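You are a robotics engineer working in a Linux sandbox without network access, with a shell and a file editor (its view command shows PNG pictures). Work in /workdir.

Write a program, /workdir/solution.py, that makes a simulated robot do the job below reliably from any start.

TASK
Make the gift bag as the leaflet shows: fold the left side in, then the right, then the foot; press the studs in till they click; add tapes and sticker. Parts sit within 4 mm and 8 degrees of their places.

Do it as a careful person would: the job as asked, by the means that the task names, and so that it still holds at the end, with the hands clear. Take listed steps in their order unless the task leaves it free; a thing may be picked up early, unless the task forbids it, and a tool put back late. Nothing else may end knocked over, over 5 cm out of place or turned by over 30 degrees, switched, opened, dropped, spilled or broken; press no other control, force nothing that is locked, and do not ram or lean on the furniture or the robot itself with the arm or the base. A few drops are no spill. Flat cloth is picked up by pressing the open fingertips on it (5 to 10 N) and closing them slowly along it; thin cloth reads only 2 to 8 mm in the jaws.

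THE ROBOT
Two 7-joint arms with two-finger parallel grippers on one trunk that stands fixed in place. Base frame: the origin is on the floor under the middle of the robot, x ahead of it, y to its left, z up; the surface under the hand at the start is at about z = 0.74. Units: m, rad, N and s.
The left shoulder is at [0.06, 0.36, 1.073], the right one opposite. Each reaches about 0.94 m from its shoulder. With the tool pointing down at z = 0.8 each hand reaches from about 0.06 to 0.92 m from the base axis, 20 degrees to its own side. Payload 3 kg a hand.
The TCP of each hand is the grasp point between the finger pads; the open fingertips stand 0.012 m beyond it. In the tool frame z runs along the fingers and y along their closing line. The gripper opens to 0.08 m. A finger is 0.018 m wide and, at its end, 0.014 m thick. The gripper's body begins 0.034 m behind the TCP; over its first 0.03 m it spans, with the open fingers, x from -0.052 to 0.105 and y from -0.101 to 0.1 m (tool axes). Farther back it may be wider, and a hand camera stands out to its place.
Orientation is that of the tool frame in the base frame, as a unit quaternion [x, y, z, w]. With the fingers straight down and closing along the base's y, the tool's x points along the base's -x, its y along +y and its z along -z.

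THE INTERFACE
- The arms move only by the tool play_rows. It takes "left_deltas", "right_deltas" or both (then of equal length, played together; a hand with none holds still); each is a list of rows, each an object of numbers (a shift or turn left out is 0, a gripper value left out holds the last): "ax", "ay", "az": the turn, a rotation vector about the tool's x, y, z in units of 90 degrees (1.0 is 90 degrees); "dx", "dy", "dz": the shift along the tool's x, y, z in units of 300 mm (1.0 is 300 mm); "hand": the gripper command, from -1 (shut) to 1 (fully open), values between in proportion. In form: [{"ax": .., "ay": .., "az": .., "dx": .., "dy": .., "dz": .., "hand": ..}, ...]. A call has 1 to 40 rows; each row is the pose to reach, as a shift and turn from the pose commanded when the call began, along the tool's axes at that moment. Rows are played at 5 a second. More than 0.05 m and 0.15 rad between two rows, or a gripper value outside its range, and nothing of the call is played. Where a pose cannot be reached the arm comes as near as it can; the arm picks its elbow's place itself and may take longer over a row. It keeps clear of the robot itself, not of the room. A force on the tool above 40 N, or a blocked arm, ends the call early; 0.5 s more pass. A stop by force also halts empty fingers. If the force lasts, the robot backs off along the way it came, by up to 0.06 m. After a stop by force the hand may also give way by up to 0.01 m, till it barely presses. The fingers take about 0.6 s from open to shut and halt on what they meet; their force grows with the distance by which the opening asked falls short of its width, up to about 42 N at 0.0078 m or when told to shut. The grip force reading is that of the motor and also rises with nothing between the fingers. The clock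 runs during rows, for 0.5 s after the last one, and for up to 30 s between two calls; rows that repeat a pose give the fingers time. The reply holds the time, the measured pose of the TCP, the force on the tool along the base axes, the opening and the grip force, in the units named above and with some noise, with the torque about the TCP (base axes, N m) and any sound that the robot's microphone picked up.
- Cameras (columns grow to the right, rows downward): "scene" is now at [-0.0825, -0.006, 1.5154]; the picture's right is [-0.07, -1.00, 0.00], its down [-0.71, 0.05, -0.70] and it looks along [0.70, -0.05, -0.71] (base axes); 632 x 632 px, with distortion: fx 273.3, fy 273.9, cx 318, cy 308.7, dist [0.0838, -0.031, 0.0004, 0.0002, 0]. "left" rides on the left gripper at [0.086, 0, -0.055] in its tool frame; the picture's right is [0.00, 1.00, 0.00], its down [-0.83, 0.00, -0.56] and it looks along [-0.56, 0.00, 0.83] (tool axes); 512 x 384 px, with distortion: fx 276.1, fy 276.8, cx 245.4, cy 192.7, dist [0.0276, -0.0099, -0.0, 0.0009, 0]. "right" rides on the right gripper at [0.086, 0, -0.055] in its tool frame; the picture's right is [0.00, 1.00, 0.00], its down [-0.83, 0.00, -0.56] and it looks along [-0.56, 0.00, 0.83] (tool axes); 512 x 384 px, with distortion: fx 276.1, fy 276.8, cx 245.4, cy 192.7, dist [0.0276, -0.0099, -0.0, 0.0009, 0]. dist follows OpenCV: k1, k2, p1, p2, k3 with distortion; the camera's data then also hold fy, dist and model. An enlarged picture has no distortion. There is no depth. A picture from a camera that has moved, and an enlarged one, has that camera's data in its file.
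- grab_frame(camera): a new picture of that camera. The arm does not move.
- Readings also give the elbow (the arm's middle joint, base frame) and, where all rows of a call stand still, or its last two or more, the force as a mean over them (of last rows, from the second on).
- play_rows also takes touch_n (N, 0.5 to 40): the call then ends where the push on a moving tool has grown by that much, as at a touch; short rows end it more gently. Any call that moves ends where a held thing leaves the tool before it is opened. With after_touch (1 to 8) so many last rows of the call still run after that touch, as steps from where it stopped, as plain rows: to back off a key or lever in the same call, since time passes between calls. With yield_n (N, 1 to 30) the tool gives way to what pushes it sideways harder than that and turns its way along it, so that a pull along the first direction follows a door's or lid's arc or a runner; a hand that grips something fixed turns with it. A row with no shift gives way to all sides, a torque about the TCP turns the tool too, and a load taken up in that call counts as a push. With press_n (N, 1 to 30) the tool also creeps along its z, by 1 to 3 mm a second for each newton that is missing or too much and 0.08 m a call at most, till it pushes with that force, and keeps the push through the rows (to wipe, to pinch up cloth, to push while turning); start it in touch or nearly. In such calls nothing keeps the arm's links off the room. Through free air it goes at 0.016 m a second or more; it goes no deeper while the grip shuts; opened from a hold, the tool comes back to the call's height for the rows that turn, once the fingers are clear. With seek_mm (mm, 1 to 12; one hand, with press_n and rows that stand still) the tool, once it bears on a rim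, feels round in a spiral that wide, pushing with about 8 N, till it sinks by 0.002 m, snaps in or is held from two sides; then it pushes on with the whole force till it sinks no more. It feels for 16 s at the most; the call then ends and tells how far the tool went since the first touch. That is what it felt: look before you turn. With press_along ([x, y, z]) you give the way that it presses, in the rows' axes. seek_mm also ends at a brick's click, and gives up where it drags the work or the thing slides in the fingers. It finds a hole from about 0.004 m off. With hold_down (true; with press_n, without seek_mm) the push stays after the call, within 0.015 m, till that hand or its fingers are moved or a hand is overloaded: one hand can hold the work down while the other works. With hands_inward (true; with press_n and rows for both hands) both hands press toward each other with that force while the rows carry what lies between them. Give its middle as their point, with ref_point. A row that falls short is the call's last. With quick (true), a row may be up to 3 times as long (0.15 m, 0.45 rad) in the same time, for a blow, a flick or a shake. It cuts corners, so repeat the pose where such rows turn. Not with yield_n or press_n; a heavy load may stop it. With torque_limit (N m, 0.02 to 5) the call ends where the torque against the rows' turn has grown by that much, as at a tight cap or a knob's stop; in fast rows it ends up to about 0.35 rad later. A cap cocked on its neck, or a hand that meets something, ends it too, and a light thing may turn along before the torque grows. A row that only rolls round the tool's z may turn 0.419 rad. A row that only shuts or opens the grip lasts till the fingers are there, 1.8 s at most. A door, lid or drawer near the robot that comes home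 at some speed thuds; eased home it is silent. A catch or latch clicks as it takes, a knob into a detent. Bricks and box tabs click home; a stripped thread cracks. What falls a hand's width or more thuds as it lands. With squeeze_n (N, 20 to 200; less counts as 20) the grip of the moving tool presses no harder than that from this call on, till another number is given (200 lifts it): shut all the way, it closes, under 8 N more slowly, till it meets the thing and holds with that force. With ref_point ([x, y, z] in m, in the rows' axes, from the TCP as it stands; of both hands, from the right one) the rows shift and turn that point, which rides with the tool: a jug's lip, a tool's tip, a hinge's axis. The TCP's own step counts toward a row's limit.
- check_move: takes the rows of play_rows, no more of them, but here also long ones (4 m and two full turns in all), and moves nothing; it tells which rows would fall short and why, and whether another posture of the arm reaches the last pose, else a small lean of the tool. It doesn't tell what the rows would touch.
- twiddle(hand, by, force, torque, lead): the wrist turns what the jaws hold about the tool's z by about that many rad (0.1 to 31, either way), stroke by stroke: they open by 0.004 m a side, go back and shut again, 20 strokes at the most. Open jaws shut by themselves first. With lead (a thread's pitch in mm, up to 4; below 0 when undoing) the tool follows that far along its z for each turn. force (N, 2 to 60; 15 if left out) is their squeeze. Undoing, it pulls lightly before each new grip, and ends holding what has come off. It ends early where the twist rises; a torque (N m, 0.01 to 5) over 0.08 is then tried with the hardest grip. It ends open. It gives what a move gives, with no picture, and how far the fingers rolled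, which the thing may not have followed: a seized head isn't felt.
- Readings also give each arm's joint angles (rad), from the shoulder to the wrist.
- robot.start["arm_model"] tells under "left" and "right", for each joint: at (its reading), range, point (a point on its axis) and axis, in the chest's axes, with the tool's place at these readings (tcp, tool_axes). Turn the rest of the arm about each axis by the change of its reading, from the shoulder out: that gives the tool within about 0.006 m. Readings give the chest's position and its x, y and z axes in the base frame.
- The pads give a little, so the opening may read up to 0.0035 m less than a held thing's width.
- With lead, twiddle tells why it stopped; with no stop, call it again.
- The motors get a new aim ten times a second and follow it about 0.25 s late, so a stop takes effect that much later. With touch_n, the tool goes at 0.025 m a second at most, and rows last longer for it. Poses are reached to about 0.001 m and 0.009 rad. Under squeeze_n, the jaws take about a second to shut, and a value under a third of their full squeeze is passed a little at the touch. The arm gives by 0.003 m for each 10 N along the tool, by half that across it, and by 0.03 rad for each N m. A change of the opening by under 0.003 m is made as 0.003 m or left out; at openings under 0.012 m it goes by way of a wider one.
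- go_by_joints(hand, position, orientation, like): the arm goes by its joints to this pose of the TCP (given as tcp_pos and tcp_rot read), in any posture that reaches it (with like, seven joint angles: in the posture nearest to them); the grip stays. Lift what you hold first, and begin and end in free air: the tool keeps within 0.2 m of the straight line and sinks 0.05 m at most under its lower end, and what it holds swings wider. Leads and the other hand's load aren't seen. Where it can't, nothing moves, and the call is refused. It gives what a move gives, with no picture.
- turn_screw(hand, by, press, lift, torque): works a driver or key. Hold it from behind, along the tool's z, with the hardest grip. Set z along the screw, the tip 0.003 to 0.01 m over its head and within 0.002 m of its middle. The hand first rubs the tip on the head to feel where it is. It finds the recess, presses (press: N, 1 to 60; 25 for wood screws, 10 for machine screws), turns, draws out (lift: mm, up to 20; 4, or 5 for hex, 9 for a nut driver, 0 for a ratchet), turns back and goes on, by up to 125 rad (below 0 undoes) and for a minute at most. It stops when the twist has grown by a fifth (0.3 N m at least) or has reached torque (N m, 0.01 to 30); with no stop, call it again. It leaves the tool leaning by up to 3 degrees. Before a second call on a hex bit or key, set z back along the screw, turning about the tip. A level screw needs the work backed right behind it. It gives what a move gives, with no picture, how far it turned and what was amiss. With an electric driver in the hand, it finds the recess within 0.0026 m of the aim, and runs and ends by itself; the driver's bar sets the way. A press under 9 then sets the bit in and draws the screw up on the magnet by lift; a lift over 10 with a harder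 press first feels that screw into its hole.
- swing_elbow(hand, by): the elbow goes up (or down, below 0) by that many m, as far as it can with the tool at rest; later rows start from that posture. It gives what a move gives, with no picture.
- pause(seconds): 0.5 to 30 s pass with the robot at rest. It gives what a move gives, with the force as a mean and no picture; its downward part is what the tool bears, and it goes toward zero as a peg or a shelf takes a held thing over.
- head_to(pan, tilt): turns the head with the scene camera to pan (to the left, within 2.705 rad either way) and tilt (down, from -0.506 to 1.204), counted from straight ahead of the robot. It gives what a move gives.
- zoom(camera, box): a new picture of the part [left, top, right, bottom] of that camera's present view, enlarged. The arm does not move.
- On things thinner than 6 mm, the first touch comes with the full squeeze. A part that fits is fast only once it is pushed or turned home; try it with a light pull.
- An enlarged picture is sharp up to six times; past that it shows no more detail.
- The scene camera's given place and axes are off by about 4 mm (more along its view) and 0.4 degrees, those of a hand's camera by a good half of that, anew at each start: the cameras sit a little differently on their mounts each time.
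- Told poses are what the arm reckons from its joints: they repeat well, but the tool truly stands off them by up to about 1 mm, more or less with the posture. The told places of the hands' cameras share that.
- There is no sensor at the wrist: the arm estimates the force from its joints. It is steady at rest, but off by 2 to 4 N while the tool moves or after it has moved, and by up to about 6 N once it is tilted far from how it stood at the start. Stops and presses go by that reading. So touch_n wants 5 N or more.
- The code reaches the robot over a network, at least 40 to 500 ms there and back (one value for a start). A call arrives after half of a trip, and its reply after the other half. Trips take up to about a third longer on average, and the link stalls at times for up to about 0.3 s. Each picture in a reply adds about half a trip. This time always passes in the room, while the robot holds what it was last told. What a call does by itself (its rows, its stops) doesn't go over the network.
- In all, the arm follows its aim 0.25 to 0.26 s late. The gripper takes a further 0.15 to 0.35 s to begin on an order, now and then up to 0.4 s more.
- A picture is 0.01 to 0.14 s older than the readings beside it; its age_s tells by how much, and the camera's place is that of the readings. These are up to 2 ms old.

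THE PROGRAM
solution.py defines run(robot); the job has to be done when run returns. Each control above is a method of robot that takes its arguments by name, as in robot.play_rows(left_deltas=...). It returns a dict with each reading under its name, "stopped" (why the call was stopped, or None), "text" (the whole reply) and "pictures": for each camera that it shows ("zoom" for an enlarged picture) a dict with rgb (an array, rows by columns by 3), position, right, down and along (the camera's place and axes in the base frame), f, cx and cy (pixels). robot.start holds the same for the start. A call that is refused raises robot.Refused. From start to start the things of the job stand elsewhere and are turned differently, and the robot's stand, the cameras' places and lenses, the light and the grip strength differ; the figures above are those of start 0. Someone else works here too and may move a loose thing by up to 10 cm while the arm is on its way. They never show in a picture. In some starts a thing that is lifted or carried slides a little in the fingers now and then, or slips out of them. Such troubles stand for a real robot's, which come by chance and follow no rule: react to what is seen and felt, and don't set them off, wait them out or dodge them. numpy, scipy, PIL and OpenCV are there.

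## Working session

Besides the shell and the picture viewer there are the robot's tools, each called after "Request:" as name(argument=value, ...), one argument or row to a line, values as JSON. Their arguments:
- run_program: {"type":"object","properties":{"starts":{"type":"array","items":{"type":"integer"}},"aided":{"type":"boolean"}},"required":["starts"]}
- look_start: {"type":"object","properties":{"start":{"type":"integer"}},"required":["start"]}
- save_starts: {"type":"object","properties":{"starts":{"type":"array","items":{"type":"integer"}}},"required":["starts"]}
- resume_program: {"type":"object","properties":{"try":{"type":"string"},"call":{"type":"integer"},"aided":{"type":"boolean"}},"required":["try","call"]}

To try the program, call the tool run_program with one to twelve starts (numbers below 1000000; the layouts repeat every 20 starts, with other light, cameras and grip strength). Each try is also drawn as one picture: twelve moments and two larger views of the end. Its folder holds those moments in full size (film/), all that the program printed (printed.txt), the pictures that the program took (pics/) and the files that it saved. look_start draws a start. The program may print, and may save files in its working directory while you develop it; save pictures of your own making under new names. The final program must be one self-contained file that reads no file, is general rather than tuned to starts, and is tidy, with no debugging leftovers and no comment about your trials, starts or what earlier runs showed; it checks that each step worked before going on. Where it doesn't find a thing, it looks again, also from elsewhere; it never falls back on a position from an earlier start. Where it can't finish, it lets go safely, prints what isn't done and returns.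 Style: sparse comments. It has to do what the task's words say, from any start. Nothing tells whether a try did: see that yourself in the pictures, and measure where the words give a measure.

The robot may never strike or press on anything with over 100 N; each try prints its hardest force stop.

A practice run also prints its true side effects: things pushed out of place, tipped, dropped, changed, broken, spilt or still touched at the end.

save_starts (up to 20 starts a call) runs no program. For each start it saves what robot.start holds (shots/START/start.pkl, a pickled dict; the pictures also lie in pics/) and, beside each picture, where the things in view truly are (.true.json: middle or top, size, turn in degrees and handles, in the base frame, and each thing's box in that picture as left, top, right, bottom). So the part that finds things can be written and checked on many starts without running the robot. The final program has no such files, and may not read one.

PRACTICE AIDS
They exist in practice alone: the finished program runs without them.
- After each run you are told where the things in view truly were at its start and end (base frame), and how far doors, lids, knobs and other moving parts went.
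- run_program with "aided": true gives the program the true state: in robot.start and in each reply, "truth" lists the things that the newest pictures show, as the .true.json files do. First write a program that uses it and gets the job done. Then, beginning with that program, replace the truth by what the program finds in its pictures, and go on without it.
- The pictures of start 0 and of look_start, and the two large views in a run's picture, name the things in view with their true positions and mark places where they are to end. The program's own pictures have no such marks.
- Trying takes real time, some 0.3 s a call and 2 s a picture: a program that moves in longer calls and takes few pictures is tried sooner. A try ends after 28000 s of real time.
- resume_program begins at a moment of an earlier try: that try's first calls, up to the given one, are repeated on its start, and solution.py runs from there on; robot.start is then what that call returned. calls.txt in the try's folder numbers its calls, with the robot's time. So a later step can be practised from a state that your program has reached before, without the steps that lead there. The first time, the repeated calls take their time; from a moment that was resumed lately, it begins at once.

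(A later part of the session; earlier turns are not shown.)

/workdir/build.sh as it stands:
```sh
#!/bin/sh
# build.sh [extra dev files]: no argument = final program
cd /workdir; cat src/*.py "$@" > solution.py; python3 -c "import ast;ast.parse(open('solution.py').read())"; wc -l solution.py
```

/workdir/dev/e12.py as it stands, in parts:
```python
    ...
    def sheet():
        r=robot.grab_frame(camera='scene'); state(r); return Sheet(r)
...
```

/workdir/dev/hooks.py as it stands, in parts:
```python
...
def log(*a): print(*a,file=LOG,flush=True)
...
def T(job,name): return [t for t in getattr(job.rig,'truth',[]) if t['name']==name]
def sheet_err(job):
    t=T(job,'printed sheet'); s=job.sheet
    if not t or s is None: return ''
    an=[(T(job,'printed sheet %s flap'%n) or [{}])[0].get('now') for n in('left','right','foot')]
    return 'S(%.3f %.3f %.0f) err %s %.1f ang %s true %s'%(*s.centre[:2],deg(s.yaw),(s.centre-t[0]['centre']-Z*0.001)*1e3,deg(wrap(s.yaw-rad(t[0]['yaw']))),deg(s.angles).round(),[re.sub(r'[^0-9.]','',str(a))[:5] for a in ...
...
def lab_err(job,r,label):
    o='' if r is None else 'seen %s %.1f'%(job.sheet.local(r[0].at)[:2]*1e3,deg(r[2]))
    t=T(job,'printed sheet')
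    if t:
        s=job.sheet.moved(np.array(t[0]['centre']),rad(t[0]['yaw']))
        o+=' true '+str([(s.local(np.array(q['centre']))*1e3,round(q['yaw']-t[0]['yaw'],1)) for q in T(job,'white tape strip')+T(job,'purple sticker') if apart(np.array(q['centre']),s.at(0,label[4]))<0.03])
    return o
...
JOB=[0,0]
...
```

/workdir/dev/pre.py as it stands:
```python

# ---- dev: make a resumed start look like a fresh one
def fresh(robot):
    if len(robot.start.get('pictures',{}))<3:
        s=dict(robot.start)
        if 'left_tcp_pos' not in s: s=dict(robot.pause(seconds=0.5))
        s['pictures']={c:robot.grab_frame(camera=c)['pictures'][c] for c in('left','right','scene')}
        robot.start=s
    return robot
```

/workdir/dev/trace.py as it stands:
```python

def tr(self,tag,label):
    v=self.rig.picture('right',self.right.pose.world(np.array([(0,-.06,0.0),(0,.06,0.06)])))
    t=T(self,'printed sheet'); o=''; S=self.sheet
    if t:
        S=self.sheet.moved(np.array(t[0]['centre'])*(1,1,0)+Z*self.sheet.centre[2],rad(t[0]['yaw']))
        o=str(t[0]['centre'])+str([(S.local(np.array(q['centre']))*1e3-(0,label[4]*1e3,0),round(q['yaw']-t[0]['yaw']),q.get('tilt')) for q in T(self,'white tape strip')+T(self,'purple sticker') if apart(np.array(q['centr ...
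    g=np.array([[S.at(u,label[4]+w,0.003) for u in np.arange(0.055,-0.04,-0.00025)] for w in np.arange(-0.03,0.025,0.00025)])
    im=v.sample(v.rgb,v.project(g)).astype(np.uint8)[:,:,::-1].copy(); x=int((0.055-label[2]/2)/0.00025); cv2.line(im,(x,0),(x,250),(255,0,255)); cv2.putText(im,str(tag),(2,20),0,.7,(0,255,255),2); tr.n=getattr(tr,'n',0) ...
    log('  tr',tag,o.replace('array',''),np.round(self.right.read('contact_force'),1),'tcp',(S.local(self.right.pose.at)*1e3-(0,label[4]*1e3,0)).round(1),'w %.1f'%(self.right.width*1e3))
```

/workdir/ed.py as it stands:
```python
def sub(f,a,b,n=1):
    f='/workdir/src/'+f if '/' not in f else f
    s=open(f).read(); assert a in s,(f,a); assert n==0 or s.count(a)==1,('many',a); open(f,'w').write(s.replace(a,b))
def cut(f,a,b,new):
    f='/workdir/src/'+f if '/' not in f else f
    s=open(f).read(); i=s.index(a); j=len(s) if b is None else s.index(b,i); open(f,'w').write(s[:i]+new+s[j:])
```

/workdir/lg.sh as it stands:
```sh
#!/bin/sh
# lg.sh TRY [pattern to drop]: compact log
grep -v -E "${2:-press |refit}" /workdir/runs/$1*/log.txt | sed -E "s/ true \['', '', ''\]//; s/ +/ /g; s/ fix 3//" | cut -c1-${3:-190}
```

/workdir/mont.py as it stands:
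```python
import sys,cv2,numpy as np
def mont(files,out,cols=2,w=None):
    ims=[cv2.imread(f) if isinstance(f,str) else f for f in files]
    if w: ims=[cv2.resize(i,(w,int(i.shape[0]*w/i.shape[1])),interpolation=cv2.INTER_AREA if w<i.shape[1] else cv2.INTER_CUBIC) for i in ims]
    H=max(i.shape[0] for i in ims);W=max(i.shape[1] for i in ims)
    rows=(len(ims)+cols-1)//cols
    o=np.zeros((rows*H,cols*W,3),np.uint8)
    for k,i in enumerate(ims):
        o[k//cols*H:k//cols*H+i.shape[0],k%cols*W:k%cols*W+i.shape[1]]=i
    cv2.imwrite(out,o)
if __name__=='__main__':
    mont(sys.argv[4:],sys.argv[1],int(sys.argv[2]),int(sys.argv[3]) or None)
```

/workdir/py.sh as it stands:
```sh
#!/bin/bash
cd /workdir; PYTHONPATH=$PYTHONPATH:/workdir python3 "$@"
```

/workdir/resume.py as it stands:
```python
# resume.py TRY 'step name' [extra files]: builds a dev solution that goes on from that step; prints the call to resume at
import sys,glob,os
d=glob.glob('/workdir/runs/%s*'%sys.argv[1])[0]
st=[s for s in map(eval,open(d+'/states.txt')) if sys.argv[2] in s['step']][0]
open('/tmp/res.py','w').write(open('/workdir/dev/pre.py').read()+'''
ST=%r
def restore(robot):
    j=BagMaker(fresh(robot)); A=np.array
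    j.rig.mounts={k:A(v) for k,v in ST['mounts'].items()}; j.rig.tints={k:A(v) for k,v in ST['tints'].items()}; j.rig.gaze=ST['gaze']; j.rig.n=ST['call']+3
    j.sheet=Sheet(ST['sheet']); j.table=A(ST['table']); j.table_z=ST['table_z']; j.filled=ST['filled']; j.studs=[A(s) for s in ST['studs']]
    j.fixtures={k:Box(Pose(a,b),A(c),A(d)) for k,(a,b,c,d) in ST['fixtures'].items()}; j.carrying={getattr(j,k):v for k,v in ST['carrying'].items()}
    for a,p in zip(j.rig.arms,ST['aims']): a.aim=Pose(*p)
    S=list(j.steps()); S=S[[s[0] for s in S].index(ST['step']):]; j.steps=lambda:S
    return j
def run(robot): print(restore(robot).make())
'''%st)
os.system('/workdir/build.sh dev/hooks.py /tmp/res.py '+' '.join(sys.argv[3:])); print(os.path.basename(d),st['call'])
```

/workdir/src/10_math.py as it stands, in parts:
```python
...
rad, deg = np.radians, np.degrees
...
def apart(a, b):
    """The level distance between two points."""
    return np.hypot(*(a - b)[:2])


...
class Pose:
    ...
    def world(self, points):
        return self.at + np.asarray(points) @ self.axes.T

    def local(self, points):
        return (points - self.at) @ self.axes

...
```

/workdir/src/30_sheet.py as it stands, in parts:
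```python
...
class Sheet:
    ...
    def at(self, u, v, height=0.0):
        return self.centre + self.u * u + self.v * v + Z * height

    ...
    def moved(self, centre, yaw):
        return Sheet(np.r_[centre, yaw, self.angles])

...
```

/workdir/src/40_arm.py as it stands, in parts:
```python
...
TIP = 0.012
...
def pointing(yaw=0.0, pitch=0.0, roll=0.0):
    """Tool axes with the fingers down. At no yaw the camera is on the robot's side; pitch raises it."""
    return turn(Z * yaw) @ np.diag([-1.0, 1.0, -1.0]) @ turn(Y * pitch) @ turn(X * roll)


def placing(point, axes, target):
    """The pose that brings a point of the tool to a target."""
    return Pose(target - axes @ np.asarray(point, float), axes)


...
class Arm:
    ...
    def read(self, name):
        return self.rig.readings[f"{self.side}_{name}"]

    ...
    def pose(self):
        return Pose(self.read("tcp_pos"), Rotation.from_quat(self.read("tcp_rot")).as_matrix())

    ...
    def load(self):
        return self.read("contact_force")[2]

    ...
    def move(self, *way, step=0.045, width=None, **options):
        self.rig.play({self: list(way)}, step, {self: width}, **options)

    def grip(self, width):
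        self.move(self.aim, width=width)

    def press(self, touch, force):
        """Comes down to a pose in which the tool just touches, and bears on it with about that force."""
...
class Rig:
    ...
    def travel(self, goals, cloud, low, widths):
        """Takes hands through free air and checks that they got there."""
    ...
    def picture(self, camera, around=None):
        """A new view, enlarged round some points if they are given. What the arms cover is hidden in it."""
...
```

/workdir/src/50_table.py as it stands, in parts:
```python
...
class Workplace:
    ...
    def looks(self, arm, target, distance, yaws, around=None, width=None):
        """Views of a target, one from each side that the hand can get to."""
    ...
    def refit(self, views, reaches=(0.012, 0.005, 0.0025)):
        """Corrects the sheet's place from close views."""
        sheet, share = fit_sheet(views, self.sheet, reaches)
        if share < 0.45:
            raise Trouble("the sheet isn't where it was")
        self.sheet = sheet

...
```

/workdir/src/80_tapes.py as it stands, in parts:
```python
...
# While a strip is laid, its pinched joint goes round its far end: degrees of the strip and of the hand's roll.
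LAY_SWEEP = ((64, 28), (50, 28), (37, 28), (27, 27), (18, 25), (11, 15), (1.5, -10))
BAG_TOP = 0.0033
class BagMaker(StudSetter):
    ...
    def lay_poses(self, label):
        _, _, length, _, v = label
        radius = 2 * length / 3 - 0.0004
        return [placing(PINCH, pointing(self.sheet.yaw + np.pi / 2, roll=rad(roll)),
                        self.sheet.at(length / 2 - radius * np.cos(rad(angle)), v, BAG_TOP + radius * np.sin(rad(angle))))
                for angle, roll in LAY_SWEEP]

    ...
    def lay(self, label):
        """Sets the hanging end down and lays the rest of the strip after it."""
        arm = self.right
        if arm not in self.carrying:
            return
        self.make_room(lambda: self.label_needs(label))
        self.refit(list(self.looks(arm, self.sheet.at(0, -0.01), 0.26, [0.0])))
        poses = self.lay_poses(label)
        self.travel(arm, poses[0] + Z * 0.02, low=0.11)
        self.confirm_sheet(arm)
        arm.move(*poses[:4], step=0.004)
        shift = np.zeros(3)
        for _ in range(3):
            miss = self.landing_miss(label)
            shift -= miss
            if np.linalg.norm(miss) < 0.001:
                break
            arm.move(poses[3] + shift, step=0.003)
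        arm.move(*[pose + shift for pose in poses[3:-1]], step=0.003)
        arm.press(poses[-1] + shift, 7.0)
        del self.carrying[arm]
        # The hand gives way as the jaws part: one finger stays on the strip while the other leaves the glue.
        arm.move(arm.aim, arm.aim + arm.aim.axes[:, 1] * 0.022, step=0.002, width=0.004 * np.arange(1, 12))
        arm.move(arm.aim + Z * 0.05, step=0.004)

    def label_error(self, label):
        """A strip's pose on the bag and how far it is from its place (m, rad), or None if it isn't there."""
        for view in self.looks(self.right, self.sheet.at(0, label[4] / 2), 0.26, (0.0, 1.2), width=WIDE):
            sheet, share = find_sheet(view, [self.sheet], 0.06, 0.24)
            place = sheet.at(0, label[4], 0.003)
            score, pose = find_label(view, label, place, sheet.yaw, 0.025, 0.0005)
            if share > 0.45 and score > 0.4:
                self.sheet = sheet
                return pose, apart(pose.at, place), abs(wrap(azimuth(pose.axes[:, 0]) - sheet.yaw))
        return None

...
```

```bash
cd /workdir && ./lg.sh 052 'attempt|>lay|free_shift|survey' 150;  python3 mont.py /tmp/a.png 4 300 runs/052_start46/tr*.png
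```

```text
 229 356 peel w 0.0002
 231 359 refit S(0.495 -0.007 -89) err [0.7 0.9 0.3] 0.2 ang [179. 179. 167.] true ['179.6', '179.7', '179.6']
 235 364 landing_miss [-5.5 1.2 0. ]
 tr miss [0.494, -0.008, 0.74][(([ 3.5, 3.9, 21.7]), -1, 37)] [ 0.7 -0.4 1.6] tcp [-16.3 3.7 32.9] w 0.2
 238 366 landing_miss [1. 0.8 0. ]
 tr miss [0.494, -0.008, 0.74][(([ 9.5, 3.8, 21.7]), -1, 37)] [ 0.9 -0.8 0.1] tcp [-9.9 2.9 33.1] w 0.2
 241 368 landing_miss [ 0. -0.2 0. ]
 tr miss [0.494, -0.008, 0.74][(([ 8.4, 1.8, 21.7]), -1, 37)] [ 0.8 -1.2 0.8] tcp [-11.5 2. 33.2] w 0.2
 245 373 press right want 7 load 6.8 depth 1.4 sunk -0.4
 tr pressed [0.494, -0.01, 0.74][(([ 8.8, 1.7, 12.7]), -1, 5)] [-1.9 -0.8 6.8] tcp [-10. 2.6 18. ] w 0.2
 tr open 4.5N [0.494, -0.011, 0.74][(([-1.2, 2. , 4.7]), -1, 0)] [-1.2 -1.2 4.5] tcp [-32. 2.3 21.2] w 44.3
 251 383 label_error seen [ 0.5 -33.5] 0.0 true [(array([ -0.2, -33. , 5. ]), -1.0)]
 267 418 peel w 0.0002
 269 421 refit S(0.496 -0.009 -88) err [0.5 0.6 0.3] -0.4 ang [179. 179. 167.] true ['179.6', '179.7', '179.6']
 273 426 landing_miss [-1.4 -2.4 0. ]
 tr miss [0.495, -0.01, 0.74][(([ 7.8, -1.2, 21.7]), -1, 42)] [-0.2 0.1 0.9] tcp [-11. 0.1 33. ] w 0.2
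 276 428 landing_miss [-0.3 -0.4 0. ]
 tr miss [0.495, -0.01, 0.74][(([ 9.9, 1.7, 21.7]), -1, 43)] [ 0.1 -1.1 1.5] tcp [-9.9 2.7 33.1] w 0.2
 280 433 press right want 7 load 5.9 depth 1.4 sunk -0.9
 tr pressed [0.494, -0.014, 0.74][(([ 8.9, 2.7, 12.7]), 0, 6)] [-1.3 0.4 5.9] tcp [-10. 4.2 18.5] w 0.2
 ! 282 ['heard: pop, pop, thud, thud, thud, thud'] stopped in row 4 (right hand): the force on the tool passed its limit at 429 N (the readings are fr
 282 437 >recover 
 ! 283 ['heard: thud'] stopped in row 3 (right hand): the held thing left the tool; the commanded pose is now the measured one
 287 443 label_error true []
 287 443 >recover 
 295 458 label_error true []
 295 458 >recover 
 301 470 label_error true []
 301 470 >recover 
 309 485 label_error true []
 309 485 >recover 
 315 497 label_error true []
 315 497 >recover 
```

View /tmp/a.png

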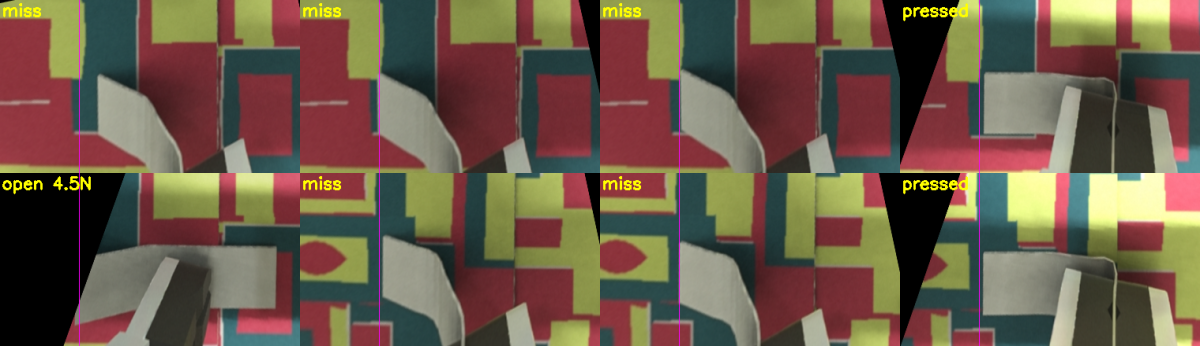

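```bash
cd /workdir; sed -n '276,283p' runs/052_start46/calls.txt | cut -c1-100; cat > dev/close.py <<'E'

def cl(self,tag):
    v=self.rig.picture('right',self.right.pose.world(np.array([(0,-.045,0.0),(0,.03,0.02)])))
    im=v.rgb.astype(np.uint8)[:,:,::-1].copy(); cv2.putText(im,str(tag),(2,30),0,1,(0,255,255),2); cl.n=getattr(cl,'n',0)+1; cv2.imwrite('cl%02d.png'%cl.n,im)
    t=T(self,'printed sheet'); o=''
    if t:
        S=self.sheet.moved(np.array(t[0]['centre']),rad(t[0]['yaw']))
        o=str(t[0]['centre'])+str([(S.local(np.array(q['centre']))*1e3,round(q['yaw']-t[0]['yaw']),q.get('tilt')) for q in T(self,'white tape strip')+T(self,'purple sticker') if apart(np.array(q['centre']),self.right.pose.at)<0.045])
    log('  cl',tag,o.replace('array',''),np.round(self.right.read('contact_force'),1),(self.right.pose.at*1e3).round(1),'w %.1f'%(self.right.width*1e3))
E
cat > /tmp/x.py <<'E'
def run(robot):
    j=restore(robot); arm=j.right
    arm.aim=arm.pose+Z*-0.0018
    cl(j,'start')
    try:
        for k in range(1,8):
            arm.move(arm.aim+arm.aim.axes[:,1]*0.002,width=0.004*k); cl(j,4*k)
    except Trouble as t: log(t); cl(j,'stop')
E
python3 resume.py 052_start46 'laying the second' dev/close.py /tmp/x.py
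```

```text
276 427.9 s zoom
277 428.0 s zoom
278 430.2 s play_rows
279 431.7 s play_rows
280 433.1 s play_rows
281 433.2 s zoom
282 436.9 s play_rows
283 438.1 s play_rows
1668 solution.py
052_start46 267
```

Request:
resume_program(
  try="052_start46",
  call=281,
  aided=true,
)

```text
start 46: the program ran to its end; ended at 435 s after 6 calls; force stops 1, the hardest at 51 N; side effects: seam tape is still touched; picture: runs/053_start46/film.png
truly, at the start (base frame, m): printed sheet middle [0.457, -0.036, 0.74], turned -64.0 degrees; white tape strip middle [0.488, -0.333, 0.785], turned -124.0 degrees; white tape strip middle [0.538, -0.367, 0.785], turned -124.0 degrees; purple sticker middle [0.592, -0.402, 0.786], turned -124.0 degrees; gold press stud middle [0.417, 0.187, 0.747], turned -106.0 degrees; gold press stud middle [0.593, 0.283, 0.747], turned -99.0 degrees; gold press stud middle [0.425, -0.043, 0.748], turned -37.0 degrees; leaflet middle [0.73, -0.039, 0.873], turned -89.0 degrees; printed sheet right flap middle [0.512, -0.147, 0.756], turned to 19.7 degrees (shut 180.0, open 0.0); tape strip holder middle [0.531, -0.386, 0.762], turned -124.0 degrees; stud holder middle [0.468, 0.24, 0.748], turned -90.0 degrees; printed sheet left flap middle [0.404, 0.075, 0.756], turned to 19.7 degrees (shut 180.0, open 0.0); printed sheet foot flap middle [0.342, -0.092, 0.751], turned to 32.0 degrees (shut 180.0, open 0.0)
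truly, at the end (base frame, m): printed sheet middle [0.494, -0.007, 0.74], turned -87.0 degrees; white tape strip middle [0.577, -0.021, 0.754], turned -88.0 degrees; white tape strip middle [0.461, -0.008, 0.743], turned -88.0 degrees; purple sticker middle [0.592, -0.402, 0.785], turned -124.0 degrees; gold press stud middle [0.402, 0.044, 0.749], turned -13.0 degrees; gold press stud middle [0.408, -0.066, 0.749], turned -96.0 degrees; gold press stud middle [0.405, -0.011, 0.749], turned -35.0 degrees; printed sheet left flap middle [0.494, 0.027, 0.742], turned to 180.1 degrees (shut 180.0, open 0.0); printed sheet right flap middle [0.497, -0.041, 0.743], turned to 180.3 degrees (shut 180.0, open 0.0); leaflet middle [0.73, -0.039, 0.873], turned -89.0 degrees; printed sheet foot flap middle [0.404, -0.011, 0.745], turned to 179.6 degrees (shut 180.0, open 0.0); stud holder middle [0.468, 0.24, 0.748], turned -90.0 degrees; tape strip holder middle [0.531, -0.386, 0.762], turned -124.0 degrees
truly, parts that move: printed sheet right flap turns from 180 (shut) to 0 (open) degrees: 19.7 at the start, 19.7 to 180.3 on the way, 180.3 at the end; printed sheet left flap turns from 180 (shut) to 0 (open) degrees: 19.7 at the start, 19.7 to 180.1 on the way, 180.1 at the end; printed sheet foot flap turns from 180 (shut) to 0 (open) degrees: 32 at the start, 32 to 179.6 on the way, 179.6 at the end
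```

```bash
cd /workdir && ./lg.sh 053 'xxx' 170;  python3 mont.py /tmp/a.png 4 360 runs/053_start46/cl*.png
```

```text
 cl start [0.492, -0.012, 0.74][(([11. , 84.7, 15. ]), 0, 7)] [-2. 1.4 7.4] [577.9 -0.9 761. ] w 0.2
 ! 272 [] stopped in row 1 (right hand): the force on the tool passed its limit at 51 N (the readings are from after the stop); the commanded pose is now the measured one
the move stopped (stopped in row 1 (right hand): the force on the tool passed its limit at 51 N (the readings are from after the stop); the commanded pose is now the meas
 cl stop [0.494, -0.007, 0.74][(([18.3, 82.2, 14. ]), -1, 0)] [-0.5 -0.6 2.7] [578.8 -0.5 760.2] w 4.4
```

View /tmp/a.png

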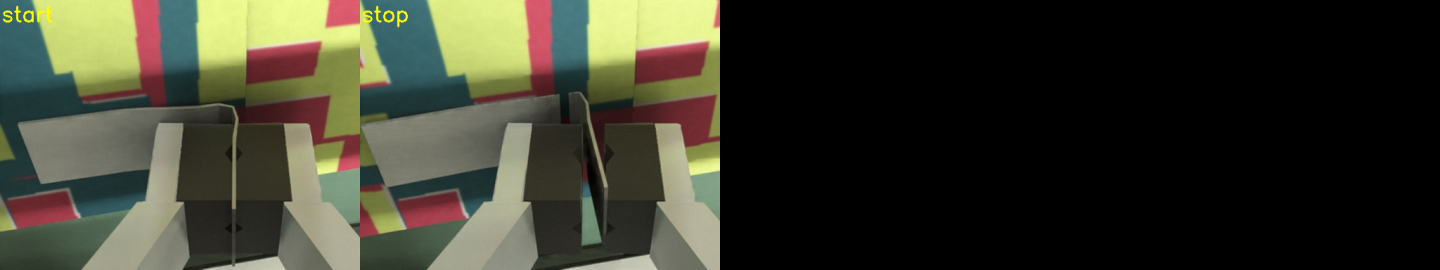

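```bash
cd /workdir; cat > /tmp/e.py <<'E'
from ed import *
sub('80_tapes.py','(18, 25), (11, 15), (1.5, -10))','(18, 25), (11, 15), (6, 0))')
cut('80_tapes.py','        arm.move(*[pose + shift for pose in poses[3:-1]]','    def label_error','''        arm.move(*[pose + shift for pose in poses[3:]], step=0.003)
        del self.carrying[arm]
        self.let_go(label)

    def let_go(self, label):
        """Opens the jaws clear of the bag. Then one finger holds the far end down while the other leaves the glue."""
        arm, (_, _, length, _, v) = self.right, label
        arm.grip(0.024)
        axes = pointing(self.sheet.yaw + np.pi / 2, roll=rad(-10))
        arm.press(placing((0, -0.026, TIP), axes, self.sheet.at(length / 3 - 0.001, v, BAG_TOP)), 7.0)
        arm.move(arm.aim, arm.aim + axes[:, 1] * 0.014, step=0.002, width=np.linspace(0.028, 0.052, 7))
        arm.move(arm.aim + Z * 0.05, step=0.004)

''')
E
./py.sh /tmp/e.py
cat > /tmp/x.py <<'E'
def lab_true(j,l,tag): tr(j,tag,l)
_lg=BagMaker.let_go
def lg(s,l): tr(s,'laid',l); _lg(s,l)
BagMaker.let_go=lg
_g=Arm.grip
def g(a,w):
    _g(a,w)
    if w==0.024 and a.side=='right': tr(JOB[0],'24',JOB[1])
Arm.grip=g
E
python3 resume.py 037_start46 'taking the first tape' dev/trace.py /tmp/x.py; cp /tmp/x.py dev/trace2.py
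```

```text
1676 solution.py
037_start46 212
```

Request:
resume_program(
  try="037_start46",
  call=212,
  aided=true,
)

```text
start 46: the program ran to its end; ended at 523 s after 116 calls; force stops 0; side effects: none; picture: runs/054_start46/film.png
truly, at the start (base frame, m): printed sheet middle [0.457, -0.036, 0.74], turned -64.0 degrees; white tape strip middle [0.488, -0.333, 0.785], turned -124.0 degrees; white tape strip middle [0.538, -0.367, 0.785], turned -124.0 degrees; purple sticker middle [0.592, -0.402, 0.786], turned -124.0 degrees; gold press stud middle [0.417, 0.187, 0.747], turned -106.0 degrees; gold press stud middle [0.593, 0.283, 0.747], turned -99.0 degrees; gold press stud middle [0.425, -0.043, 0.748], turned -37.0 degrees; leaflet middle [0.73, -0.039, 0.873], turned -89.0 degrees; printed sheet right flap middle [0.512, -0.147, 0.756], turned to 19.7 degrees (shut 180.0, open 0.0); tape strip holder middle [0.531, -0.386, 0.762], turned -124.0 degrees; stud holder middle [0.468, 0.24, 0.748], turned -90.0 degrees; printed sheet left flap middle [0.404, 0.075, 0.756], turned to 19.7 degrees (shut 180.0, open 0.0); printed sheet foot flap middle [0.342, -0.092, 0.751], turned to 32.0 degrees (shut 180.0, open 0.0)
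truly, at the end (base frame, m): printed sheet middle [0.494, 0.008, 0.74], turned -82.0 degrees; white tape strip middle [0.463, -0.006, 0.744], turned -83.0 degrees; white tape strip middle [0.576, 0.021, 0.744], turned -82.0 degrees; purple sticker middle [0.519, 0.011, 0.744], turned -82.0 degrees; gold press stud middle [0.398, 0.05, 0.749], turned -8.0 degrees; gold press stud middle [0.414, -0.059, 0.749], turned -90.0 degrees; gold press stud middle [0.406, -0.005, 0.749], turned -29.0 degrees; tape strip holder middle [0.531, -0.386, 0.762], turned -124.0 degrees; stud holder middle [0.468, 0.24, 0.748], turned -90.0 degrees
truly, parts that move: printed sheet right flap turns from 180 (shut) to 0 (open) degrees: 19.7 at the start, 19.7 to 180.3 on the way, 179.7 at the end; printed sheet left flap turns from 180 (shut) to 0 (open) degrees: 19.7 at the start, 19.7 to 180.1 on the way, 179.6 at the end; printed sheet foot flap turns from 180 (shut) to 0 (open) degrees: 32 at the start, 32 to 179.6 on the way, 179.6 at the end
['the first tape lies 9 mm and 3 degrees off']
```

```bash
cd /workdir && ./lg.sh 054 'attempt|>lay|free_shift|survey' 150;  python3 mont.py /tmp/a.png 4 300 runs/054_start46/tr*.png
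```

```text
 229 356 peel w 0.0002
 231 359 refit S(0.495 -0.007 -89) err [0.8 0.8 0.3] 0.3 ang [179. 179. 167.] true ['179.6', '179.7', '179.6']
 235 364 landing_miss [-1.4 -2. 0. ]
 237 365 landing_miss [ 0.9 -0.1 0. ]
 tr laid [0.494, -0.011, 0.741][(([ 8.8, 1.7, 15.7]), 0, 7)] [-0.8 -0.3 0.4] tcp [-12.7 3. 21. ] w 0.2
 tr 24 [0.494, 0.002, 0.74][(([14.3, 1.2, 14.7]), -1, 25)] [-1. -0.4 0.1] tcp [-0.2 2.6 20.8] w 24.1
 243 373 press right want 7 load 6.0 depth 1.4 sunk -0.2
 tr pressed [0.491, 0.003, 0.74][(([16.7, 1.8, 14.7]), -2, 18)] [-1.2 -1.5 6. ] tcp [ 4.1 3.1 19.8] w 24.1
 tr open 6.4N [0.492, 0.009, 0.74][(([9.7, 1.2, 3.7]), -1, 7)] [-0.8 -2.6 6.4] tcp [-3. 2.7 22. ] w 51.9
 249 381 label_error seen [ 9.1 -33.6] 2.9 true [(array([ 9.7, -32.8, 4. ]), -1.0)]
 265 416 peel w 0.0002
 267 419 refit S(0.492 0.011 -86) err [0.2 1.8 0.3] 0.1 ang [179. 179. 165.] true ['179.6', '179.7', '179.6']
 271 425 landing_miss [-1.3 -1. 0. ]
 273 426 landing_miss [0.2 0.3 0. ]
 tr laid [0.491, 0.006, 0.741][(([ 9.2, 2.5, 14.7]), -1, 5)] [-0.7 -0.3 0.4] tcp [-12. 2.6 21. ] w 0.2
 tr 24 [0.493, 0.01, 0.74][(([ 8. , 2.8, 12.7]), 0, 5)] [-0.8 0. 0.4] tcp [-2.3 0.6 20.6] w 24.1
 279 433 press right want 7 load 5.7 depth 1.4 sunk -0.8
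 tr pressed [0.493, 0.01, 0.74][(([ 9.2, 3.6, 11.7]), 0, 0)] [-2.2 -1.8 5.7] tcp [ 1.5 -0.2 20.4] w 24.1
 tr open 4.5N [0.494, 0.01, 0.74][(([-0. , 3. , 4.7]), 0, 10)] [-0.8 -2.1 4.5] tcp [-12. 0.4 22.7] w 52.4
 285 442 label_error seen [ 0. 83.5] 1.4 true [(array([-1. , 83.2, 4. ]), 0.0)]
 302 479 peel w 0.0000
 304 482 refit S(0.494 0.011 -81) err [0.3 1.5 0.4] -0.1 ang [179. 179. 164.] true ['179.6', '179.7', '179.6']
 308 488 landing_miss [-1.1 -2.7 0. ]
 310 488 landing_miss [0.5 0.4 0. ]
 tr laid [0.493, 0.009, 0.741][(([ 9. , 1.9, 13.6]), 0, 4)] [ 0.4 0.9 -0.2] tcp [-9.9 2.9 20.5] w 0.0
 tr 24 [0.493, 0.01, 0.74][(([ 3.9, 1.7, 12.6]), 0, 20)] [ 0.8 -0.3 0.9] tcp [-8.6 2.8 20.4] w 23.9
 318 498 press right want 7 load 6.7 depth 3.0 sunk -0.1
 tr pressed [0.494, 0.007, 0.74][(([0.5, 2.2, 2.6]), 0, 0)] [-1.7 -2.1 6.7] tcp [-11.6 0.5 19.7] w 24.1
 tr open 5.5N [0.495, 0.007, 0.74][(([0.4, 1.2, 2.6]), 0, 0)] [-1.2 -1.9 5.5] tcp [-24.6 -0. 21.9] w 51.9
 324 506 label_error seen [ 0.8 24.9] 0.0 true [(array([ 0.4, 24.2, 4. ]), 0.0)]
```

View /tmp/a.png

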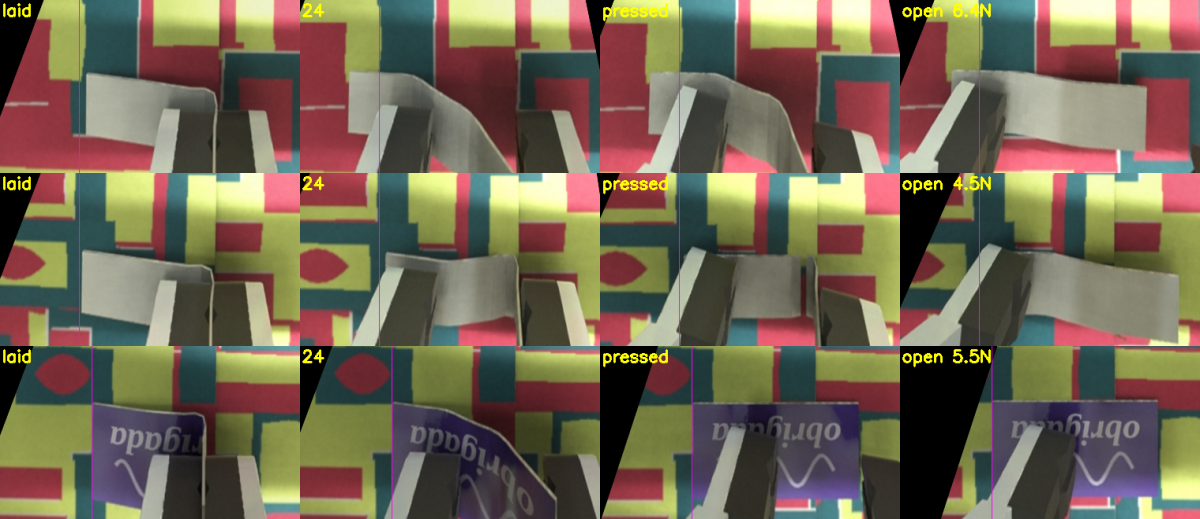

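```bash
cd /workdir; cat > /tmp/e.py <<'E'
from ed import *
sub('80_tapes.py','(18, 25), (11, 15), (6, 0))','(18, 25), (11, 15), (0, -2))')
cut('80_tapes.py','        arm.move(*[pose + shift for pose in poses[3:]]','        del self.carrying','''        arm.move(*[pose + shift for pose in poses[3:-1]], step=0.003)
        arm.press(poses[-1] + shift + Z * -0.001, 12.0)
        arm.move(arm.aim + Z * ((arm.pose.at - arm.aim.at)[2] + 0.002), step=0.002)
''')
E
./py.sh /tmp/e.py
cat >> dev/trace2.py <<'E'
_p=Arm.press
def p(a,t,f):
    _p(a,t,f)
    if f==12 and a.side=='right': tr(JOB[0],'flat',JOB[1])
Arm.press=p
E
python3 resume.py 037_start46 'taking the first tape' dev/trace.py dev/trace2.py
```

```text
1683 solution.py
037_start46 212
```

Request:
resume_program(
  try="037_start46",
  call=212,
  aided=true,
)

```text
start 46: the program ran to its end; ended at 539 s after 136 calls; force stops 0; side effects: none; picture: runs/055_start46/film.png
truly, at the start (base frame, m): printed sheet middle [0.457, -0.036, 0.74], turned -64.0 degrees; white tape strip middle [0.488, -0.333, 0.785], turned -124.0 degrees; white tape strip middle [0.538, -0.367, 0.785], turned -124.0 degrees; purple sticker middle [0.592, -0.402, 0.786], turned -124.0 degrees; gold press stud middle [0.417, 0.187, 0.747], turned -106.0 degrees; gold press stud middle [0.593, 0.283, 0.747], turned -99.0 degrees; gold press stud middle [0.425, -0.043, 0.748], turned -37.0 degrees; leaflet middle [0.73, -0.039, 0.873], turned -89.0 degrees; printed sheet right flap middle [0.512, -0.147, 0.756], turned to 19.7 degrees (shut 180.0, open 0.0); tape strip holder middle [0.531, -0.386, 0.762], turned -124.0 degrees; stud holder middle [0.468, 0.24, 0.748], turned -90.0 degrees; printed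 sheet left flap middle [0.404, 0.075, 0.756], turned to 19.7 degrees (shut 180.0, open 0.0); printed sheet foot flap middle [0.342, -0.092, 0.751], turned to 32.0 degrees (shut 180.0, open 0.0)
truly, at the end (base frame, m): printed sheet middle [0.487, -0.001, 0.74], turned -82.0 degrees; white tape strip middle [0.568, 0.01, 0.744], turned -83.0 degrees; white tape strip middle [0.453, 0.004, 0.744], turned -87.0 degrees; purple sticker middle [0.511, 0.003, 0.744], turned -82.0 degrees; gold press stud middle [0.391, 0.042, 0.749], turned -8.0 degrees; gold press stud middle [0.406, -0.067, 0.749], turned -91.0 degrees; gold press stud middle [0.398, -0.013, 0.749], turned -30.0 degrees; tape strip holder middle [0.531, -0.385, 0.762], turned -125.0 degrees; stud holder middle [0.468, 0.24, 0.748], turned -90.0 degrees
truly, parts that move: printed sheet right flap turns from 180 (shut) to 0 (open) degrees: 19.7 at the start, 19.7 to 180.3 on the way, 179.7 at the end; printed sheet left flap turns from 180 (shut) to 0 (open) degrees: 19.7 at the start, 19.7 to 180.1 on the way, 179.6 at the end; printed sheet foot flap turns from 180 (shut) to 0 (open) degrees: 32 at the start, 32 to 179.6 on the way, 179.6 at the end
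['the first tape lies 8 mm and 3 degrees off']
```

```bash
cd /workdir && ./lg.sh 055 'attempt|>lay|free_shift|survey|peel' 150;  python3 mont.py /tmp/a.png 5 280 runs/055_start46/tr*.png
```

```text
 231 359 refit S(0.495 -0.007 -89) err [0.8 1.1 0.2] 0.2 ang [179. 180. 167.] true ['179.6', '179.7', '179.6']
 235 365 landing_miss [-2.5 -2.1 0. ]
 237 366 landing_miss [0.3 0.1 0. ]
 243 373 press right want 12 load 13.4 depth 5.2 sunk 0.1
 tr flat [0.493, -0.012, 0.74][(([ 7.9, 3.7, 11.8]), -1, 0)] [-3.6 -2. 13.4] tcp [-12.9 4.4 15.7] w 0.2
 tr laid [0.493, -0.012, 0.741][(([ 7.9, 2.7, 13.8]), -1, 2)] [0.1 0.7 0.3] tcp [-12.8 4.1 17.5] w 0.2
 tr 24 [0.493, -0.013, 0.74][(([-2.2, 1.1, 13.8]), -5, 1)] [0. 0.7 0.4] tcp [-13.8 4.3 17.6] w 24.1
 250 379 press right want 7 load 4.2 depth 1.4 sunk -0.2
 tr pressed [0.491, -0.012, 0.74][(([ 0.8, 2. , 14.8]), -4, 14)] [-1.2 -0.4 4.2] tcp [-10.2 4.3 19.9] w 24.1
 tr open 3.4N [0.491, -0.012, 0.74][(([-8.1, 2.3, 2.8]), -4, 5)] [ 0.2 -1.2 3.4] tcp [-23.3 4.8 22.2] w 51.7
 256 387 label_error seen [ -7.9 -32.7] 2.9 true [(array([ -8.1, -31.7, 4. ]), -4.0)]
 274 425 refit S(0.491 -0.011 -88) err [0.3 0.9 0.3] 0.3 ang [179. 179. 167.] true ['179.6', '179.7', '179.6']
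 278 430 landing_miss [ 0.4 -1.9 0. ]
 280 431 landing_miss [-0.8 -0.8 0. ]
 282 432 landing_miss [0.5 0.2 0. ]
 285 436 press right want 12 load 11.4 depth 2.4 sunk -2.2
 tr flat [0.491, -0.013, 0.74][(([10.3, 2.6, 12.7]), -1, 3)] [-4.1 -3.1 11.4] tcp [-10.7 3.7 18. ] w 0.2
 tr laid [0.49, -0.013, 0.74][(([10.3, 2.6, 13.7]), -1, 2)] [ 0.2 -0.2 -0.1] tcp [-10.4 3.7 19.6] w 0.2
 tr 24 [0.491, -0.013, 0.74][(([ 4.3, 1.9, 13.7]), 0, 17)] [-0.2 0.4 0.1] tcp [-10.5 2.8 19.6] w 24.1
 293 444 press right want 7 load 7.2 depth 2.2 sunk -0.7
 tr pressed [0.488, -0.012, 0.74][(([ 8.3, 2.7, 14.7]), 0, 14)] [-2.5 -0.1 7.2] tcp [-4. 4.1 20.3] w 24.1
 tr open 6.6N [0.489, -0.012, 0.74][(([0.3, 3.1, 4.7]), 0, 8)] [-0.4 -3.2 6.6] tcp [-17.6 4.3 22.5] w 52.1
 299 453 label_error seen [ 1.2 82.4] 1.4 true [(array([ 1.8, 83.1, 4. ]), -1.0)]
 319 494 refit S(0.487 -0.010 -86) err [0.4 0.8 0.4] -0.5 ang [179. 179. 167.] true ['179.6', '179.7', '179.6']
 323 499 landing_miss [ 0.7 -0.5 0. ]
 328 505 press right want 12 load 10.4 depth 4.7 sunk 0.2
 tr flat [0.487, -0.012, 0.74][(([ 8.7, 1.5, 10.6]), 0, 0)] [-2. -3.6 10.4] tcp [-10. 2.4 15.6] w 0.2
 tr laid [0.486, -0.012, 0.74][(([ 8.7, 1.5, 11.6]), 0, 6)] [-0.7 0.1 0. ] tcp [-9. 2.8 17.8] w 0.2
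 tr 24 [0.486, -0.002, 0.74][(([ 9. , 1.1, 11.6]), 0, 7)] [-0.6 0.3 0. ] tcp [ 2.1 2.1 17.9] w 24.1
 337 513 press right want 7 load 6.5 depth 3.1 sunk 0.5
 tr pressed [0.486, -0.001, 0.74][(([ 9. , 1.1, 13.6]), 0, 17)] [-1.9 -1.7 6.5] tcp [ 3.8 1.6 19.1] w 24.1
 tr open 8.7N [0.487, -0.003, 0.74][(([-0.1, 1.2, 2.6]), 1, 0)] [-2.2 -2.9 8.7] tcp [-10.4 2.4 21.2] w 52.1
 343 522 label_error seen [-0.2 25. ] 0.0 true [(array([ 0.4, 24.2, 4. ]), 0.0)]
```

View /tmp/a.png

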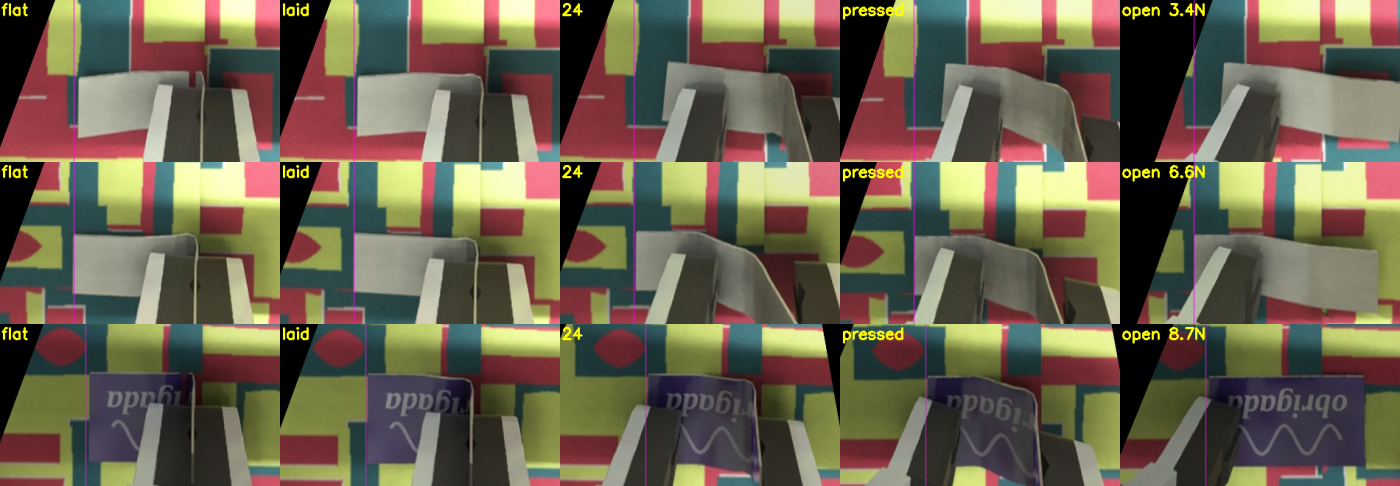

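```bash
cd /workdir; cat > /tmp/x.py <<'E'
def run(robot):
    j=restore(robot); arm=j.right
    arm.aim=arm.pose+Z*-0.0018
    cl(j,'start')
    try:
        arm.grip(0.024); cl(j,24)
        arm.grip(0.048); cl(j,48)
        arm.move(arm.aim+Z*0.03,step=0.004); cl(j,'up')
    except Trouble as t: log(t); cl(j,'stop')
E
python3 resume.py 052_start46 'laying the second' dev/close.py /tmp/x.py
```

```text
1677 solution.py
052_start46 267
```

Request:
resume_program(
  try="052_start46",
  call=281,
  aided=true,
)

```text
start 46: the program ran to its end; ended at 439 s after 10 calls; force stops 0; side effects: none; picture: runs/056_start46/film.png
truly, at the start (base frame, m): printed sheet middle [0.457, -0.036, 0.74], turned -64.0 degrees; white tape strip middle [0.488, -0.333, 0.785], turned -124.0 degrees; white tape strip middle [0.538, -0.367, 0.785], turned -124.0 degrees; purple sticker middle [0.592, -0.402, 0.786], turned -124.0 degrees; gold press stud middle [0.417, 0.187, 0.747], turned -106.0 degrees; gold press stud middle [0.593, 0.283, 0.747], turned -99.0 degrees; gold press stud middle [0.425, -0.043, 0.748], turned -37.0 degrees; leaflet middle [0.73, -0.039, 0.873], turned -89.0 degrees; printed sheet right flap middle [0.512, -0.147, 0.756], turned to 19.7 degrees (shut 180.0, open 0.0); tape strip holder middle [0.531, -0.386, 0.762], turned -124.0 degrees; stud holder middle [0.468, 0.24, 0.748], turned -90.0 degrees; printed sheet left flap middle [0.404, 0.075, 0.756], turned to 19.7 degrees (shut 180.0, open 0.0); printed sheet foot flap middle [0.342, -0.092, 0.751], turned to 32.0 degrees (shut 180.0, open 0.0)
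truly, at the end (base frame, m): printed sheet middle [0.496, -0.024, 0.74], turned -86.0 degrees; white tape strip middle [0.579, -0.022, 0.744], turned -82.0 degrees; white tape strip middle [0.463, -0.026, 0.744], turned -86.0 degrees; purple sticker middle [0.592, -0.402, 0.785], turned -124.0 degrees; gold press stud middle [0.403, 0.025, 0.749], turned -12.0 degrees; gold press stud middle [0.411, -0.085, 0.749], turned -95.0 degrees; gold press stud middle [0.407, -0.03, 0.749], turned -33.0 degrees; printed sheet left flap middle [0.495, 0.01, 0.742], turned to 179.6 degrees (shut 180.0, open 0.0); printed sheet right flap middle [0.5, -0.058, 0.744], turned to 179.7 degrees (shut 180.0, open 0.0); leaflet middle [0.73, -0.039, 0.873], turned -89.0 degrees; printed sheet foot flap middle [0.406, -0.03, 0.745], turned to 179.6 degrees (shut 180.0, open 0.0); stud holder middle [0.468, 0.24, 0.748], turned -90.0 degrees; tape strip holder middle [0.531, -0.386, 0.762], turned -124.0 degrees
truly, parts that move: printed sheet right flap turns from 180 (shut) to 0 (open) degrees: 19.7 at the start, 19.7 to 180.3 on the way, 179.7 at the end; printed sheet left flap turns from 180 (shut) to 0 (open) degrees: 19.7 at the start, 19.7 to 180.1 on the way, 179.6 at the end; printed sheet foot flap turns from 180 (shut) to 0 (open) degrees: 32 at the start, 32 to 179.6 on the way, 179.6 at the end
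```

```bash
cd /workdir && ./lg.sh 056 'xxx' 170;  python3 mont.py /tmp/a.png 4 360 runs/056_start46/cl*.png
```

```text
 cl start [0.492, -0.012, 0.74][(([11. , 84.7, 15. ]), 0, 7)] [-2. 1.4 7.4] [578. -1.3 760.9] w 0.2
 cl 24 [0.496, -0.012, 0.74][(([ 9.8, 83.5, 15. ]), 4, 13)] [-0.4 -0.1 3.6] [578. -1. 762.1] w 24.1
 cl 48 [0.497, -0.022, 0.74][(([ 4.8, 82.9, 7. ]), 4, 11)] [-1. 1.1 5.7] [578.4 -0.3 763.6] w 47.7
 cl up [0.496, -0.024, 0.74][(([ 3.8, 82.9, 4. ]), 4, 0)] [-0.5 0. -0.2] [577.7 -1.9 787.1] w 48.1
```

View /tmp/a.png

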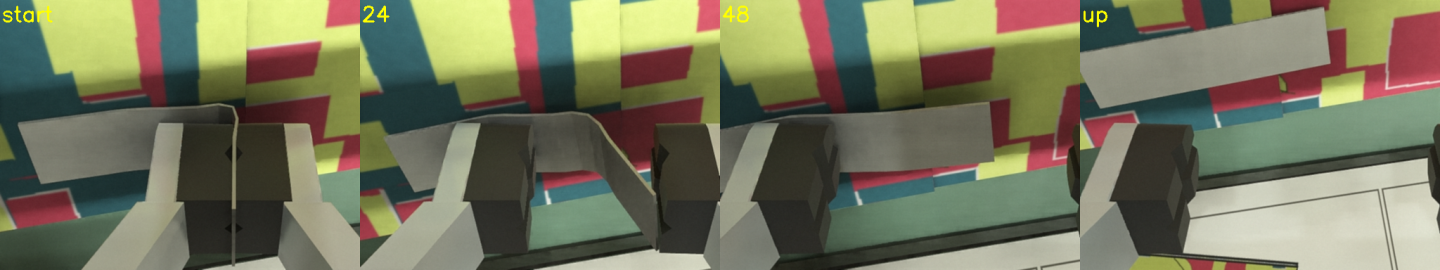

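```bash
cd /workdir && cat > /tmp/x.py <<'E'
def lay(self,label):
    arm=self.right
    self.refit(list(self.looks(arm, self.sheet.at(0, -0.01), 0.26, [0.0])))
    poses = self.lay_poses(label)
    self.travel(arm, poses[0] + Z * 0.02, low=0.11)
    cl(self,'air')
    arm.grip(0.024); cl(self,'24')
    arm.grip(0.0); cl(self,'shut')
    arm.grip(0.024); cl(self,'24')
    arm.move(*[p+p.axes[:,1]*-0.012 for p in poses[:4]],step=0.004); cl(self,'p3')
    arm.move(*[p+p.axes[:,1]*-0.012 for p in poses[4:6]],step=0.004); cl(self,'p5')
    del self.carrying[arm]
    self.let_go(label)
BagMaker.lay=lay
def lab_true(*a): pass
BagMaker.smooth=lambda s,l:None
def cl(self,tag):
    v=self.rig.picture('right',self.right.pose.world(np.array([(0,-.05,0.05),(0,.03,-0.012),(0.015,.03,0.05)])))
    im=v.rgb.astype(np.uint8)[:,:,::-1].copy(); cv2.putText(im,str(tag),(2,30),0,1,(0,255,255),2); cl.n=getattr(cl,'n',0)+1; cv2.imwrite('cl%02d.png'%cl.n,im)
E
python3 resume.py 037_start46 'taking the first tape' /tmp/x.py
```

```text
1678 solution.py
037_start46 212
```

Request:
resume_program(
  try="037_start46",
  call=212,
  aided=true,
)

```text
start 46: the program ran to its end; ended at 482 s after 107 calls; force stops 0; side effects: thanks sticker is still touched; picture: runs/057_start46/film.png
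truly, at the start (base frame, m): printed sheet middle [0.457, -0.036, 0.74], turned -64.0 degrees; white tape strip middle [0.488, -0.333, 0.785], turned -124.0 degrees; white tape strip middle [0.538, -0.367, 0.785], turned -124.0 degrees; purple sticker middle [0.592, -0.402, 0.786], turned -124.0 degrees; gold press stud middle [0.417, 0.187, 0.747], turned -106.0 degrees; gold press stud middle [0.593, 0.283, 0.747], turned -99.0 degrees; gold press stud middle [0.425, -0.043, 0.748], turned -37.0 degrees; leaflet middle [0.73, -0.039, 0.873], turned -89.0 degrees; printed sheet right flap middle [0.512, -0.147, 0.756], turned to 19.7 degrees (shut 180.0, open 0.0); tape strip holder middle [0.531, -0.386, 0.762], turned -124.0 degrees; stud holder middle [0.468, 0.24, 0.748], turned -90.0 degrees; printed sheet left flap middle [0.404, 0.075, 0.756], turned to 19.7 degrees (shut 180.0, open 0.0); printed sheet foot flap middle [0.342, -0.092, 0.751], turned to 32.0 degrees (shut 180.0, open 0.0)
truly, at the end (base frame, m): printed sheet middle [0.494, -0.009, 0.74], turned -88.0 degrees; white tape strip middle [0.459, -0.01, 0.744], turned -88.0 degrees; white tape strip middle [0.761, -0.408, 0.74], turned 79.0 degrees; purple sticker middle [0.411, -0.455, 1.075], turned 88.0 degrees; gold press stud middle [0.404, 0.043, 0.749], turned -15.0 degrees; gold press stud middle [0.407, -0.067, 0.749], turned -97.0 degrees; gold press stud middle [0.405, -0.012, 0.749], turned -36.0 degrees; tape strip holder middle [0.531, -0.386, 0.762], turned -124.0 degrees; stud holder middle [0.468, 0.24, 0.748], turned -90.0 degrees
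truly, parts that move: printed sheet right flap turns from 180 (shut) to 0 (open) degrees: 19.7 at the start, 19.7 to 180.3 on the way, 179.7 at the end; printed sheet left flap turns from 180 (shut) to 0 (open) degrees: 19.7 at the start, 19.7 to 180.1 on the way, 179.6 at the end; printed sheet foot flap turns from 180 (shut) to 0 (open) degrees: 32 at the start, 32 to 179.6 on the way, 179.6 at the end
[]
```

```bash
cd /workdir && python3 mont.py /tmp/a.png 6 260 runs/057_start46/cl*.png
```

```text
(no output)
```

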